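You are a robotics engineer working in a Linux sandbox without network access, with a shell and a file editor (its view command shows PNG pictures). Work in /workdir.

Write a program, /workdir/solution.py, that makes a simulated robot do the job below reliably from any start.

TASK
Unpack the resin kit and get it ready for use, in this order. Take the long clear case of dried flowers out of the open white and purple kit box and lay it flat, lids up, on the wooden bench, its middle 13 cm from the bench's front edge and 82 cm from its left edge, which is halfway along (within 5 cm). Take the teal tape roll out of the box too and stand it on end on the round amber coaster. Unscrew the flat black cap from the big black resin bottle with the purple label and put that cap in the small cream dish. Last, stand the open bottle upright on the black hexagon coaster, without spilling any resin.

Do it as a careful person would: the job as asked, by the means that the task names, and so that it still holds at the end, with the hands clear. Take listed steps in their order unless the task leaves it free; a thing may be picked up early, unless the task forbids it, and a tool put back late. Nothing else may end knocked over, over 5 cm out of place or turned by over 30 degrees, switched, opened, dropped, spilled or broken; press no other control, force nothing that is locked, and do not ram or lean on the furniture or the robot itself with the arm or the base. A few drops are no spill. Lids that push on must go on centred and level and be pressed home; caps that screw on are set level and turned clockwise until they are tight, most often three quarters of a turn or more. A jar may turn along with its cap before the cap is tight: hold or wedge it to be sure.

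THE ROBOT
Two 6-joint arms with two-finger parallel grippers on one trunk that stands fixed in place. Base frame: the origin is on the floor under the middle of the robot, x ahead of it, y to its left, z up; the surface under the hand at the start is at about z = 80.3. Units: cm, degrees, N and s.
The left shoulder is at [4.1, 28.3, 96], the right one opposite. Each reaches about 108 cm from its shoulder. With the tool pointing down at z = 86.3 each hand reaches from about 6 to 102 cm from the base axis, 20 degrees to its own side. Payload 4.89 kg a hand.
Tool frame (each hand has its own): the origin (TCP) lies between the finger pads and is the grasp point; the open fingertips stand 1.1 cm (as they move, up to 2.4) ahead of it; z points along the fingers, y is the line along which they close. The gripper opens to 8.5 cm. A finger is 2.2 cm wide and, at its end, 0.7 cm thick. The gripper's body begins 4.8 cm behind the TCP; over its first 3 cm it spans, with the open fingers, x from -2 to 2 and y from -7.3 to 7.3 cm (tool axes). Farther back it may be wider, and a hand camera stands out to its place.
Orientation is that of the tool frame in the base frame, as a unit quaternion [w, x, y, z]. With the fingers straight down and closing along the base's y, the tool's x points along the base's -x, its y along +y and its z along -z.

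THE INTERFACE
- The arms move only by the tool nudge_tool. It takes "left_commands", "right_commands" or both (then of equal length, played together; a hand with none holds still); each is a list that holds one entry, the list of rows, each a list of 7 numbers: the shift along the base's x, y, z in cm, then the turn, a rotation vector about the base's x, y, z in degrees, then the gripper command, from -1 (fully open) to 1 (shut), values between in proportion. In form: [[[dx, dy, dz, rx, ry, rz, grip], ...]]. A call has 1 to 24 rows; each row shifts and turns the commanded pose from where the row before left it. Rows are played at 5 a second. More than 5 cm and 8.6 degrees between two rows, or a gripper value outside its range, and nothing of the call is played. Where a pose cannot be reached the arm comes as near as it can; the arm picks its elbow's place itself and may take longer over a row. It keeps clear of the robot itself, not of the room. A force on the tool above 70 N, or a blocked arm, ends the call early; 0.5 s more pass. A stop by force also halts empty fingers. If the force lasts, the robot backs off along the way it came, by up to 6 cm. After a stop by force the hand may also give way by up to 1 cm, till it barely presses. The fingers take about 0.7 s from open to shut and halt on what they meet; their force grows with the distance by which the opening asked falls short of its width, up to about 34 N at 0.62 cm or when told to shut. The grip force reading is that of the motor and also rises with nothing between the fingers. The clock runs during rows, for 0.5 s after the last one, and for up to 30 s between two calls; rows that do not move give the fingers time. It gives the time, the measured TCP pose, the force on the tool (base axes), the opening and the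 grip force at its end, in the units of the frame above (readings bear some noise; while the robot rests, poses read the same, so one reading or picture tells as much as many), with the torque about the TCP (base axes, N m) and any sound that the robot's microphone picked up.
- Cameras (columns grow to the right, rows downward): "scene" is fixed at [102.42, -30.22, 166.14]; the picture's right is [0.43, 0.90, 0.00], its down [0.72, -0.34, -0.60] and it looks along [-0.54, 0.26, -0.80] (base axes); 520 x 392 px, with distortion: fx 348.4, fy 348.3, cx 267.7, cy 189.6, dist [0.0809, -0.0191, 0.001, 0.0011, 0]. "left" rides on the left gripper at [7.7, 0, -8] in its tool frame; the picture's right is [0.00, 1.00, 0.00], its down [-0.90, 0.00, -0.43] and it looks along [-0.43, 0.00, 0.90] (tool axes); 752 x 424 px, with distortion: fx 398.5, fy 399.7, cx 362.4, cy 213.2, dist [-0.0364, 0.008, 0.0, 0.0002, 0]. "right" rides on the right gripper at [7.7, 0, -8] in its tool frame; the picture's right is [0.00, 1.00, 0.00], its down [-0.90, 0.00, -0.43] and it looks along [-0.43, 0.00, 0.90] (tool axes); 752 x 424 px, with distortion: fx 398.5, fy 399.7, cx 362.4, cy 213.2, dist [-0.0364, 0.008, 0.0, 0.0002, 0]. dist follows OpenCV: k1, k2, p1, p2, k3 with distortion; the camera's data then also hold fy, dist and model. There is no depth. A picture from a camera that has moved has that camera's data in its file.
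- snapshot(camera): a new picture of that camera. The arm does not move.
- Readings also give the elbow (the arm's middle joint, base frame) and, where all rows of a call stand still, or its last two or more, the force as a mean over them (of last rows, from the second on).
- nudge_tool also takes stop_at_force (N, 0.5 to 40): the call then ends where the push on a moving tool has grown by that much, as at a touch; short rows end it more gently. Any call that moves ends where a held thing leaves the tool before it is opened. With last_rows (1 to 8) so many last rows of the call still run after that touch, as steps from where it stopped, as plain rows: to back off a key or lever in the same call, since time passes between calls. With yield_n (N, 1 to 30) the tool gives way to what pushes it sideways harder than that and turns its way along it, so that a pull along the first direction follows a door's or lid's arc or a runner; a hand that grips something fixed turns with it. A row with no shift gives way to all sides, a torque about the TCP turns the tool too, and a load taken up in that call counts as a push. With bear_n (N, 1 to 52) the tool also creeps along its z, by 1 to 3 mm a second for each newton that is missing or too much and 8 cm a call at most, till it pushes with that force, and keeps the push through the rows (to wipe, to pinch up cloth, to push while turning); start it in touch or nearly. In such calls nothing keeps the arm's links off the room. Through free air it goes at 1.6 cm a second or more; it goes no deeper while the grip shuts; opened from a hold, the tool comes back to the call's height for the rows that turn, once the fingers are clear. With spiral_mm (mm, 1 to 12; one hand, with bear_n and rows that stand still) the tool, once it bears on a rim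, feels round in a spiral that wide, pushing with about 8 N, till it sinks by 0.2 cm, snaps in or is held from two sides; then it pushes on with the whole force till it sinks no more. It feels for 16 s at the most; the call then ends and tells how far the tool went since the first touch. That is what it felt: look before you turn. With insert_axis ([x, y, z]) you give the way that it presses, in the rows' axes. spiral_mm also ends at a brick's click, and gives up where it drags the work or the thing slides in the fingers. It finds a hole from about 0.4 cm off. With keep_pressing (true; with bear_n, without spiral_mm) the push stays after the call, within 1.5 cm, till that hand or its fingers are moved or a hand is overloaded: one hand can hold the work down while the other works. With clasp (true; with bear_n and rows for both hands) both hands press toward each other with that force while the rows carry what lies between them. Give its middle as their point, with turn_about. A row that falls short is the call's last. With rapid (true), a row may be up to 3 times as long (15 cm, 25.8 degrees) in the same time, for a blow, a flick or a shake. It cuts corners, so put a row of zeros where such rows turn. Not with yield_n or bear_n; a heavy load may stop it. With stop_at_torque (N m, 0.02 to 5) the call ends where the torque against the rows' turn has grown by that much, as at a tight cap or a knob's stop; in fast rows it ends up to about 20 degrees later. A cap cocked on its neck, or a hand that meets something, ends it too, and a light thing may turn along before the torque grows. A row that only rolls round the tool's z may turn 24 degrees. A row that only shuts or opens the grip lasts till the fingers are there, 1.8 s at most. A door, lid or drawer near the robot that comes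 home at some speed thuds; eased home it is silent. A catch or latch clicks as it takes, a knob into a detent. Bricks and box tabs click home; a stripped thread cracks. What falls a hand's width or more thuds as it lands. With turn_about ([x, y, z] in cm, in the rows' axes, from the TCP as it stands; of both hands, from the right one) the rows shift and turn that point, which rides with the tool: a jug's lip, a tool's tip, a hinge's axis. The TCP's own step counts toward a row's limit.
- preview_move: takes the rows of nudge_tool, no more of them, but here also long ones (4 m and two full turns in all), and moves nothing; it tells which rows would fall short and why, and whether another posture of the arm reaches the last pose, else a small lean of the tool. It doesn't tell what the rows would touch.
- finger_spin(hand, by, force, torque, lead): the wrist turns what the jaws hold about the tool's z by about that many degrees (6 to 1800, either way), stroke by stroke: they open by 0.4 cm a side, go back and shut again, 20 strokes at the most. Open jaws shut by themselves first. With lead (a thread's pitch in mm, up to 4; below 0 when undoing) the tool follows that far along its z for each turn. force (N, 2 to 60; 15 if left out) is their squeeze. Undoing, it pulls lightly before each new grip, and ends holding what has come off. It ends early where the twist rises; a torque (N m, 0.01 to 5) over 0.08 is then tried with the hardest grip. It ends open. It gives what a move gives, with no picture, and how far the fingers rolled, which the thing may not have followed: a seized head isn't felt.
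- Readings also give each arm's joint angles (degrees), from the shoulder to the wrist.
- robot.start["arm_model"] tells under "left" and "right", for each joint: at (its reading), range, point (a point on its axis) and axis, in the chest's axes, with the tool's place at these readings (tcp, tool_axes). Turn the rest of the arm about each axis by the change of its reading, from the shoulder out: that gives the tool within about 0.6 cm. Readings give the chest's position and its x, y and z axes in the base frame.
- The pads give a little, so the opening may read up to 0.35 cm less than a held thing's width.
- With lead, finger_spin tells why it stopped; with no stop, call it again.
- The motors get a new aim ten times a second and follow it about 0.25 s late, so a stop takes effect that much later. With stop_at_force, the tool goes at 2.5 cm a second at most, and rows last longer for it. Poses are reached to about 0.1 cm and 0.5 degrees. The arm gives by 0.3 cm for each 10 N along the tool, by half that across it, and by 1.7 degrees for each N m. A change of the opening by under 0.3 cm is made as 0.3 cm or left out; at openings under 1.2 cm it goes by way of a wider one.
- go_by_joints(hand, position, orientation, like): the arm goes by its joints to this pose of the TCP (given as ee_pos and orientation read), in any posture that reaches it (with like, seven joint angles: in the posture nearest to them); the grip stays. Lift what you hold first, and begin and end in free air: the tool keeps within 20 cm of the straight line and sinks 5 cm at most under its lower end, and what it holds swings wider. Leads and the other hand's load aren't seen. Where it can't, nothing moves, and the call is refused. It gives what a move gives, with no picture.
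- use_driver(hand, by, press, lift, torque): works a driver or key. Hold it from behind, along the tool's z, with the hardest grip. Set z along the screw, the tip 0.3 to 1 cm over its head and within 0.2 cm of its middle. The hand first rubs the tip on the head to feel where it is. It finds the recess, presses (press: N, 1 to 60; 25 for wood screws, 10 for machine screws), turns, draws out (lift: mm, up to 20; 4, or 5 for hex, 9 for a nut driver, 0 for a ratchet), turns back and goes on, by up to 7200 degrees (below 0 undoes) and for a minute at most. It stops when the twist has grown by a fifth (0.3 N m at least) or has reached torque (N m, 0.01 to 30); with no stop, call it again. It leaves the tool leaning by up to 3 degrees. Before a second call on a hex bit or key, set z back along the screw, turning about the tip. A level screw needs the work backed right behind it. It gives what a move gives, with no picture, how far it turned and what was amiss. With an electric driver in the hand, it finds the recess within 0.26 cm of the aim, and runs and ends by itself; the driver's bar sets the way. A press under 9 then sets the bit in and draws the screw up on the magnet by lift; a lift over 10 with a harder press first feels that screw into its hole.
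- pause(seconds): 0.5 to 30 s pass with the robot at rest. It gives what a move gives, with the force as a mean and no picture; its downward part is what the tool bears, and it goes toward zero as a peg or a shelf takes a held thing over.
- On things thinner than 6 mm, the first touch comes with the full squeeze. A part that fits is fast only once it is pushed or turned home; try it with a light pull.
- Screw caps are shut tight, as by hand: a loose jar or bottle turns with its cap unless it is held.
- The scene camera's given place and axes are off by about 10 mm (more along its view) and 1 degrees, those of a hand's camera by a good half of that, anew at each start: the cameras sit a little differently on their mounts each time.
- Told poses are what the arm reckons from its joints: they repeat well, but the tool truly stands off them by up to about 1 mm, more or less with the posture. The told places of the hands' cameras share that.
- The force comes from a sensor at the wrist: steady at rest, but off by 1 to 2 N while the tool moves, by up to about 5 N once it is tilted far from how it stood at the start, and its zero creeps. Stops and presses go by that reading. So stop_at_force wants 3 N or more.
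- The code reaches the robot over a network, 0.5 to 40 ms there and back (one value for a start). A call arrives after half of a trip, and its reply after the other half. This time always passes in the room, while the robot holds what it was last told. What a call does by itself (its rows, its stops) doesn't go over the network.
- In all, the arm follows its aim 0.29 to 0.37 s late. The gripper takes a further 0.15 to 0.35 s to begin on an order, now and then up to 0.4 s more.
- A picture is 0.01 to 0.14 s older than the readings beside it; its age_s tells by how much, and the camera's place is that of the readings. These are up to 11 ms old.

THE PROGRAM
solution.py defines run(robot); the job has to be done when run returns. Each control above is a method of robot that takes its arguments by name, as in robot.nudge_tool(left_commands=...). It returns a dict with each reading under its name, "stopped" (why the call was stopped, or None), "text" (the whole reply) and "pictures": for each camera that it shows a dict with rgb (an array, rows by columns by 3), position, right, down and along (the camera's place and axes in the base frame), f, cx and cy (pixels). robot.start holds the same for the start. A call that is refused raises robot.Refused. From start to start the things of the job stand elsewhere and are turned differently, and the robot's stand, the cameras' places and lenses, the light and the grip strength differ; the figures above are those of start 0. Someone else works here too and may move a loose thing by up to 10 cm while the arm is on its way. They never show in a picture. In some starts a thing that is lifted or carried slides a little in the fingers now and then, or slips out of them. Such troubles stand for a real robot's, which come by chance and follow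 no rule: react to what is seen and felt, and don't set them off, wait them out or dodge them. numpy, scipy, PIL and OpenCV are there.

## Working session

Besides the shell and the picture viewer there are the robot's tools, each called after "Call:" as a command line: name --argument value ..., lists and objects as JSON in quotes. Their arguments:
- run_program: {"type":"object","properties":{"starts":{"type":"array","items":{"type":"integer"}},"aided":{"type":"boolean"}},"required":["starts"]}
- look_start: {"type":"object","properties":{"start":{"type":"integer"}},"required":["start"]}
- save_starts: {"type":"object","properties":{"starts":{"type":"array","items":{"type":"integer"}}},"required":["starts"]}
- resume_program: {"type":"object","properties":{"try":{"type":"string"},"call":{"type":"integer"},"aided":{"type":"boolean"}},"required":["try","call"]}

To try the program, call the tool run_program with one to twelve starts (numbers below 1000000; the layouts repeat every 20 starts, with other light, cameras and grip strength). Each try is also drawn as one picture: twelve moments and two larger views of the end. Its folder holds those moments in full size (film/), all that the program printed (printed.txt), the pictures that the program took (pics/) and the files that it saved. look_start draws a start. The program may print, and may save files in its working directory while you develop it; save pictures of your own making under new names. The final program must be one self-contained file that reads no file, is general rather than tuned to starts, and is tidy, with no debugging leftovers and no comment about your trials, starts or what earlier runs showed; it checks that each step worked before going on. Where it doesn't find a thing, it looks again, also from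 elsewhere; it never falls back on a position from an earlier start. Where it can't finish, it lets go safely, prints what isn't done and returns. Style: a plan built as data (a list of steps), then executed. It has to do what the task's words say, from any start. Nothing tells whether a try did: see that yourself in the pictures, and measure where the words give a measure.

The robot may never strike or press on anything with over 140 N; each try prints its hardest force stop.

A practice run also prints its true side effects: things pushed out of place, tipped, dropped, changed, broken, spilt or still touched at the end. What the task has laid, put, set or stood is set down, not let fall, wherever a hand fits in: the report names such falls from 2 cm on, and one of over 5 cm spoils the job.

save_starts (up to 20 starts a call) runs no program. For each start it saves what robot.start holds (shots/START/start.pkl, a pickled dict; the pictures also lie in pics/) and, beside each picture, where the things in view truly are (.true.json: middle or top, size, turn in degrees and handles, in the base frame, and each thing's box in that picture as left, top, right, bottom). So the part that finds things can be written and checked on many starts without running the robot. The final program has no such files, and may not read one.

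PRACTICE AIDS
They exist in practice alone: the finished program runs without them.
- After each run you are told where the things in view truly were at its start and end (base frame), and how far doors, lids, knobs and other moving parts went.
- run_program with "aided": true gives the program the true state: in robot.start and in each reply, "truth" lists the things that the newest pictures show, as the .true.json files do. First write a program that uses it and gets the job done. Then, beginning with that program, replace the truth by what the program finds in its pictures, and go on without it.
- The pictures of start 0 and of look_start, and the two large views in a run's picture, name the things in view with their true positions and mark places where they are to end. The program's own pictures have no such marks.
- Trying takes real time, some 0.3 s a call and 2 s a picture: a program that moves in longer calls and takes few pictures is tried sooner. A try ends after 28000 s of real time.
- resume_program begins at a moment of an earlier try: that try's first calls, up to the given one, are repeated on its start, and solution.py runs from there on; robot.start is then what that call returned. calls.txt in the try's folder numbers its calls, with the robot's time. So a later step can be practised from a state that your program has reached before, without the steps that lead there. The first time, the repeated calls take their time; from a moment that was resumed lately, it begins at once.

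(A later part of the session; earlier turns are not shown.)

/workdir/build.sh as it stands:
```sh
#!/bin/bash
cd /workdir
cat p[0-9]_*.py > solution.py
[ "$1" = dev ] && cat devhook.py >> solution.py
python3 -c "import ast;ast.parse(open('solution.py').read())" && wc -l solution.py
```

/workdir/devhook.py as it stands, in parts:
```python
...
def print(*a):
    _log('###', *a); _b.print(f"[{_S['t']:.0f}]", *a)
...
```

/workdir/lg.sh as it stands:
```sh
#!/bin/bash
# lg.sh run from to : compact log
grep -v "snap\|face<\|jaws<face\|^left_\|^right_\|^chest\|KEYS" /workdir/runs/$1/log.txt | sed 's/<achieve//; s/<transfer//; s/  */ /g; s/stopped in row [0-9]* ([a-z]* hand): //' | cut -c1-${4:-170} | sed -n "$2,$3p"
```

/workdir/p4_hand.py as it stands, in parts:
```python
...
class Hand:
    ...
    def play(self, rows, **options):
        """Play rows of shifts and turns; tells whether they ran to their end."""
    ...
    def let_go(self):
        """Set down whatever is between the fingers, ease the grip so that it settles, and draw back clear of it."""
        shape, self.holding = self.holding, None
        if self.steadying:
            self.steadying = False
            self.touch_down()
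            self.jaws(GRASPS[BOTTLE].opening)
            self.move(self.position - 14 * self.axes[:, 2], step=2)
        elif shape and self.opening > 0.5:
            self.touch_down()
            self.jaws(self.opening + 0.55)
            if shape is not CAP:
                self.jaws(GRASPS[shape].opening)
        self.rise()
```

```bash
cd /workdir; cat > st.py <<'E'
# st.py runprefix : stats of dev logs
import sys,glob,re,collections,numpy as np
S=collections.defaultdict(list)
for pre in sys.argv[1:]:
  for f in sorted(glob.glob(f'/workdir/runs/{pre}*/log.txt')):
    run=f.split('/')[-2]; L=open(f).read().split('\n')
    for i,l in enumerate(L):
        m=re.match(r'\s+LOC (.*) n=(\d+) s=([\d.]+) (\[.*?\]|None)(?: err=(\[.*?\]))?',l)
        if m:
            s=float(m[3]); e=eval(m[5]) if m[5] else [0,0,0]
            ctx=next((x.split()[-1] for x in L[i::-1] if ' snap ' in x),'')
            n=re.match(r'\s+NEAR (.*) s=([-\d.]+) (\[.*?\])(?: err=(\[.*?\]))?',L[i+1])
            if n and (np.hypot(*e[:2])>1.5 or s<float(n[2])): s=float(n[2]); e=eval(n[4]) if n[4] else [0,0,0]
            S[m[1],ctx].append((s,np.hypot(*e[:2]),abs(e[2]),run))
        m=re.match(r'\s+AGREE (.*) s=([-\d.]+)',l)
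        if m: S[m[1],'agree'].append((float(m[2]),0,0,run))
    ev=[l.split()[1]+':'+l.split()[2].split('<')[0] for l in L if re.search(r'feel_way<take_up',l)]
    th=[l.split()[1] for l in L if 'heard' in l]
    print(run,'regrips',ev,'heard',th,'short',sum('out of reach' in l for l in L), 'inspects',sum(l.endswith(' inspect') for l in L))
for k,v in sorted(S.items()):
    a=np.array([x[:3] for x in v]); print(f'{k[0]:16s}{k[1]:14s} n={len(v):3d} s min {a[:,0].min():.2f} ({v[a[:,0].argmin()][3][4:]}) med {np.median(a[:,0]):.2f} | exy max {a[:,1].max():.2f} ({v[a[:,1].argmax()][3][4:]}) | ez max {a[:,2].max():.2f}')
E
python3 st.py 010; for r in 9 12; do n=$(./lg.sh 010_start$r 1 999 | grep -n "###" | head -1 | cut -d: -f1); ./lg.sh 010_start$r $((n-4)) $((n+9)); echo; done; n=$(./lg.sh 010_start12 1 999 | grep -n "###" | sed -n 2p | cut -d: -f1); ./lg.sh 010_start12 $((n-4)) $((n+24))
```

```text
010_start1 regrips [] heard [] short 0 inspects 24
010_start11 regrips [] heard [] short 0 inspects 24
010_start12 regrips [] heard [] short 0 inspects 28
010_start2 regrips [] heard [] short 0 inspects 24
010_start7 regrips [] heard [] short 0 inspects 24
010_start9 regrips ['213.8:feel_way'] heard [] short 0 inspects 27
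amber coaster   deliver        n= 12 s min 0.51 (start9) med 0.80 | exy max 0.25 (start7) | ez max 0.30
amber coaster   inspect        n= 20 s min 0.65 (start7) med 0.70 | exy max 0.38 (start7) | ez max 0.30
amber coaster   survey         n=  6 s min 0.95 (start12) med 0.96 | exy max 0.18 (start12) | ez max 0.30
cap             agree          n=  1 s min 0.58 (start12) med 0.58 | exy max 0.00 (start12) | ez max 0.00
cap             inspect        n= 13 s min 0.44 (start1) med 0.67 | exy max 0.23 (start12) | ez max 0.10
cap             pick           n=  1 s min 0.62 (start12) med 0.62 | exy max 0.05 (start12) | ez max 0.00
cream dish      deliver        n= 12 s min 0.37 (start1) med 0.80 | exy max 0.32 (start11) | ez max 0.30
cream dish      inspect        n= 25 s min 0.79 (start2) med 0.88 | exy max 0.36 (start11) | ez max 0.30
cream dish      survey         n=  6 s min 0.77 (start11) med 0.94 | exy max 0.29 (start1) | ez max 0.30
flower case     agree          n=  6 s min 0.68 (start1) med 0.78 | exy max 0.00 (start1) | ez max 0.00
flower case     inspect        n= 18 s min 0.57 (start1) med 0.65 | exy max 0.34 (start2) | ez max 0.45
flower case     pick           n=  6 s min 0.74 (start2) med 0.77 | exy max 0.14 (start1) | ez max 0.21
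flower case     survey         n=  6 s min 0.62 (start7) med 0.73 | exy max 0.13 (start2) | ez max 0.22
hexagon coaster deliver        n= 24 s min 0.45 (start1) med 0.63 | exy max 0.31 (start11) | ez max 0.30
hexagon coaster inspect        n= 24 s min 0.42 (start2) med 0.66 | exy max 0.47 (start2) | ez max 0.30
hexagon coaster survey         n=  6 s min 0.67 (start7) med 0.74 | exy max 0.17 (start7) | ez max 0.30
open bottle     agree          n=  6 s min 0.81 (start1) med 0.85 | exy max 0.00 (start1) | ez max 0.00
open bottle     inspect        n= 13 s min 0.45 (start9) med 0.64 | exy max 1.64 (start9) | ez max 0.40
open bottle     pick           n=  6 s min 0.71 (start9) med 0.86 | exy max 0.09 (start1) | ez max 0.30
resin bottle    agree          n=  6 s min 0.63 (start1) med 0.65 | exy max 0.00 (start1) | ez max 0.00
resin bottle    inspect        n= 18 s min 0.57 (start7) med 0.67 | exy max 0.39 (start1) | ez max 0.30
resin bottle    pick           n=  6 s min 0.81 (start12) med 0.85 | exy max 0.09 (start12) | ez max 0.00
resin bottle    steady_bottle  n=  6 s min 0.72 (start1) med 0.74 | exy max 0.09 (start11) | ez max 0.30
resin bottle    survey         n=  6 s min 0.74 (start12) med 0.78 | exy max 0.10 (start12) | ez max 0.00
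tape roll       agree          n=  8 s min 0.74 (start9) med 0.81 | exy max 0.00 (start1) | ez max 0.00
tape roll       inspect        n= 20 s min 0.55 (start9) med 0.73 | exy max 0.70 (start1) | ez max 0.59
tape roll       pick           n=  8 s min 0.56 (start9) med 0.70 | exy max 0.16 (start11) | ez max 0.30
tape roll       survey         n=  6 s min 0.64 (start2) med 0.68 | exy max 0.18 (start11) | ez max 0.39
 57 114.0 jaws<shut_on<pick l p=[77.09, 5.01, 86.66] F=[0.3, -0.4, 0.5] w=4.52 rel=[0.0, -0.0, -1.5] yaw=-90.0 tilt=0 
 58 116.3 carry<deliver l p=[77.07, 5.0, 94.41] F=[0.2, -0.6, -0.2] w=4.52 rel=[0.0, 0.0, -1.4] yaw=-90.0 tilt=0 
 59 121.8 carry<deliver l p=[59.16, 19.44, 87.36] F=[0.6, -0.4, -0.3] w=4.48 rel=[-0.1, 0.1, -1.4] yaw=-85.0 tilt=0 
 60 124.3 carry<deliver l p=[52.33, 11.48, 87.35] F=[0.5, 0.5, 0.0] w=3.4 rel=[-1.0, 0.6, -4.9] yaw=-82.0 tilt=0 the held thing left the tool 
### stand the tape roll on the amber coaster: the tape roll is not between the fingers
 61 125.5 touch_down<let_go<let_go l p=[52.36, 11.51, 87.2] F=[0.0, 0.1, 1.1] w=0.0 TOUCH 
 62 127.2 jaws<let_go<let_go l p=[52.35, 11.51, 87.23] F=[-0.1, 0.3, 1.2] w=0.61 
 63 129.2 jaws<let_go<let_go l p=[52.35, 11.51, 87.22] F=[0.3, 0.2, 0.3] w=6.99 
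 64 130.7 rise<let_go<let_go l p=[52.33, 11.5, 96.92] F=[0.1, -0.3, -0.4] w=6.99 
 LOC amber coaster n=1 s=0.90 [48.2, 1.9, 80.3, 0.0] err=[-0.09, -0.05, 0.3] 0.1s
 NEAR amber coaster s=0.90 [48.2, 1.9, 80.3, 0.0] err=[-0.09, -0.05, 0.3]
 LOC tape roll n=1 s=0.55 [51.2, 12.0, 80.3, 0.0] err=[-0.17, -0.06, 0.3] 0.1s
 NEAR tape roll s=0.55 [51.2, 12.0, 80.3, 89.9] err=[-0.17, -0.06, 0.3]
 70 141.5 pick l p=[48.46, 13.02, 94.58] F=[0.0, -0.2, 0.3] w=8.47 

 58 118.5 feel_way<pick l p=[77.09, 14.97, 86.62] F=[0.4, -0.2, 0.5] w=7.01 
 59 120.4 jaws<shut_on<pick l p=[77.09, 14.97, 86.63] F=[0.4, -0.1, 0.6] w=4.53 rel=[0.0, 0.0, -1.4] yaw=-90.0 tilt=0 
 60 122.8 carry<deliver l p=[77.05, 14.98, 94.38] F=[0.8, 0.0, -0.9] w=4.53 rel=[-0.0, 0.0, -1.4] yaw=-90.0 tilt=0 
 61 126.8 carry<deliver l p=[68.82, 28.51, 87.42] F=[0.6, 0.1, 0.0] w=1.67 rel=[3.2, -0.4, -5.0] yaw=-79.0 tilt=0 the held thing left the tool 
### stand the tape roll on the amber coaster: the tape roll is not between the fingers
 62 128.6 touch_down<let_go<let_go l p=[68.8, 28.51, 86.59] F=[0.8, 0.2, 1.1] w=0.0 TOUCH 
 63 130.3 jaws<let_go<let_go l p=[68.8, 28.51, 86.62] F=[0.5, 0.0, 1.8] w=0.59 
 64 132.4 jaws<let_go<let_go l p=[68.79, 28.51, 86.57] F=[0.5, 0.2, 0.7] w=7.01 
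 65 134.1 rise<let_go<let_go l p=[68.79, 28.5, 97.04] F=[0.2, 0.1, -0.6] w=7.01 
 LOC amber coaster n=1 s=0.90 [37.2, 34.8, 80.3, 0.0] err=[0.0, -0.05, 0.3] 0.1s
 NEAR amber coaster s=0.90 [37.2, 34.8, 80.3, 0.0] err=[0.0, -0.05, 0.3]
 LOC tape roll n=1 s=0.70 [74.8, 28.1, 80.3, 0.0] err=[-0.07, 0.01, 0.3] 0.1s
 NEAR tape roll s=0.70 [74.8, 28.1, 80.3, -90.2] err=[-0.06, 0.0, 0.3]
 71 146.2 pick l p=[71.78, 28.1, 94.49] F=[0.3, 0.2, 0.6] w=8.49 

170 344.2 unscrew<first_failure r p=[48.61, 9.93, 95.38] F=[0.2, -0.2, -0.1] w=2.76 rel=[-0.0, -0.0, -1.6] yaw=-70.0 tilt=0 
171 345.2 carry<deliver r p=[48.59, 9.94, 96.3] F=[0.4, -0.1, 0.0] w=2.76 rel=[0.0, -0.0, -1.6] yaw=-70.0 tilt=0 
172 350.7 carry<deliver r p=[60.3, -4.42, 84.94] F=[0.6, 0.7, -0.1] w=2.73 rel=[0.0, 0.0, -1.6] yaw=-63.0 tilt=0 
173 352.8 carry<deliver r p=[58.24, -15.29, 84.94] F=[0.0, 0.1, -0.1] w=0.0 rel=[0.8, 6.2, -3.5] yaw=-60.0 tilt=0 the held thing left the tool 
### put the cap in the cream dish: the cap is not between the fingers
174 354.5 rise<let_go<let_go r p=[58.24, -15.33, 97.05] F=[0.3, 0.3, 0.4] w=0.0 
175 355.7 touch_down<let_go<let_go l p=[48.77, 11.57, 84.77] F=[-1.3, 1.5, 1.0] w=3.75 TOUCH 
176 357.6 jaws<let_go<let_go l p=[48.77, 11.57, 84.77] F=[-1.0, 2.2, 0.2] w=7.01 
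177 360.0 let_go<let_go l p=[49.6, 22.23, 93.84] F=[-0.9, 2.3, -0.6] w=7.01 
178 361.1 rise<let_go<let_go l p=[49.61, 22.23, 96.99] F=[-0.9, 2.3, -0.2] w=7.01 
179 364.6 park<use<inspect l p=[40.01, 55.98, 111.95] F=[0.5, -0.5, -0.3] w=7.01 
 LOC cream dish n=1 s=0.83 [51.3, -54.8, 80.3, 0.0] err=[-0.18, 0.07, 0.3] 0.1s
 NEAR cream dish s=0.83 [51.3, -54.8, 80.3, 0.0] err=[-0.17, 0.05, 0.3]
 LOC cap n=1 s=0.67 [59.1, -9.1, 80.3, 0.0] err=[0.07, -0.03, 0.0] 0.1s
 NEAR cap s=0.13 [58.1, -14.8, 80.3, 85.4] err=[-0.87, -5.67, 0.0]
185 377.1 pick r p=[56.29, -10.1, 91.87] F=[0.5, 0.5, 0.1] w=8.49 
 LOC cap n=2 s=0.62 [59.1, -9.1, 80.3, 0.0] err=[0.05, -0.01, 0.0] 0.2s
 NEAR cap s=0.62 [59.1, -9.1, 80.3, 0.0] err=[0.05, -0.02, 0.0]
187 379.2 jaws<pick r p=[56.29, -10.1, 91.87] F=[0.3, 0.1, 0.5] w=4.59 
188 380.5 reach<pick r p=[59.06, -9.08, 85.93] F=[0.5, 0.1, 0.2] w=4.59 
 AGREE cap s=0.58
190 383.0 feel_way<pick r p=[59.03, -9.11, 82.99] F=[0.1, -0.6, 0.6] w=4.59 
191 385.0 jaws<shut_on<pick r p=[59.03, -9.11, 83.0] F=[0.2, -0.7, 0.6] w=2.73 rel=[-0.0, 0.0, -1.6] yaw=-60.0 tilt=0 
192 386.1 carry<deliver r p=[59.02, -9.11, 84.92] F=[0.4, 0.5, -0.3] w=2.73 rel=[-0.0, 0.0, -1.6] yaw=-60.0 tilt=0 
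193 391.6 carry<deliver r p=[49.95, -41.62, 85.05] F=[0.8, -0.1, -0.3] w=2.73 rel=[-0.1, 0.0, -1.6] yaw=-60.0 tilt=0 
194 393.1 carry<deliver r p=[50.0, -44.51, 85.05] F=[0.4, -0.3, -0.1] w=2.73 rel=[0.0, 0.0, -1.6] yaw=-60.0 tilt=0 
 LOC cream dish n=1 s=0.34 [60.7, -46.7, 80.3, 0.0] err=[9.15, 8.23, 0.3] 0.1s
 NEAR cream dish s=0.53 [51.4, -54.9, 80.3, 0.0] err=[-0.06, 0.03, 0.3]
196 394.6 carry<deliver r p=[49.95, -44.48, 87.19] F=[0.1, 0.3, -0.3] w=2.73 rel=[-0.1, -0.0, -1.6] yaw=-48.0 tilt=0 
```

```bash
cd /workdir; python3 - <<'E'
s=open('p4_hand.py').read()
s=s.replace('''        shape, self.holding = self.holding, None
        if self.steadying:
''','''        shape, self.holding = self.holding, None
        if shape:
            self.play(np.zeros((3, 6)))
        if self.steadying:
''')
open('p4_hand.py','w').write(s)
E
./build.sh dev
```

```text
1195 solution.py
```

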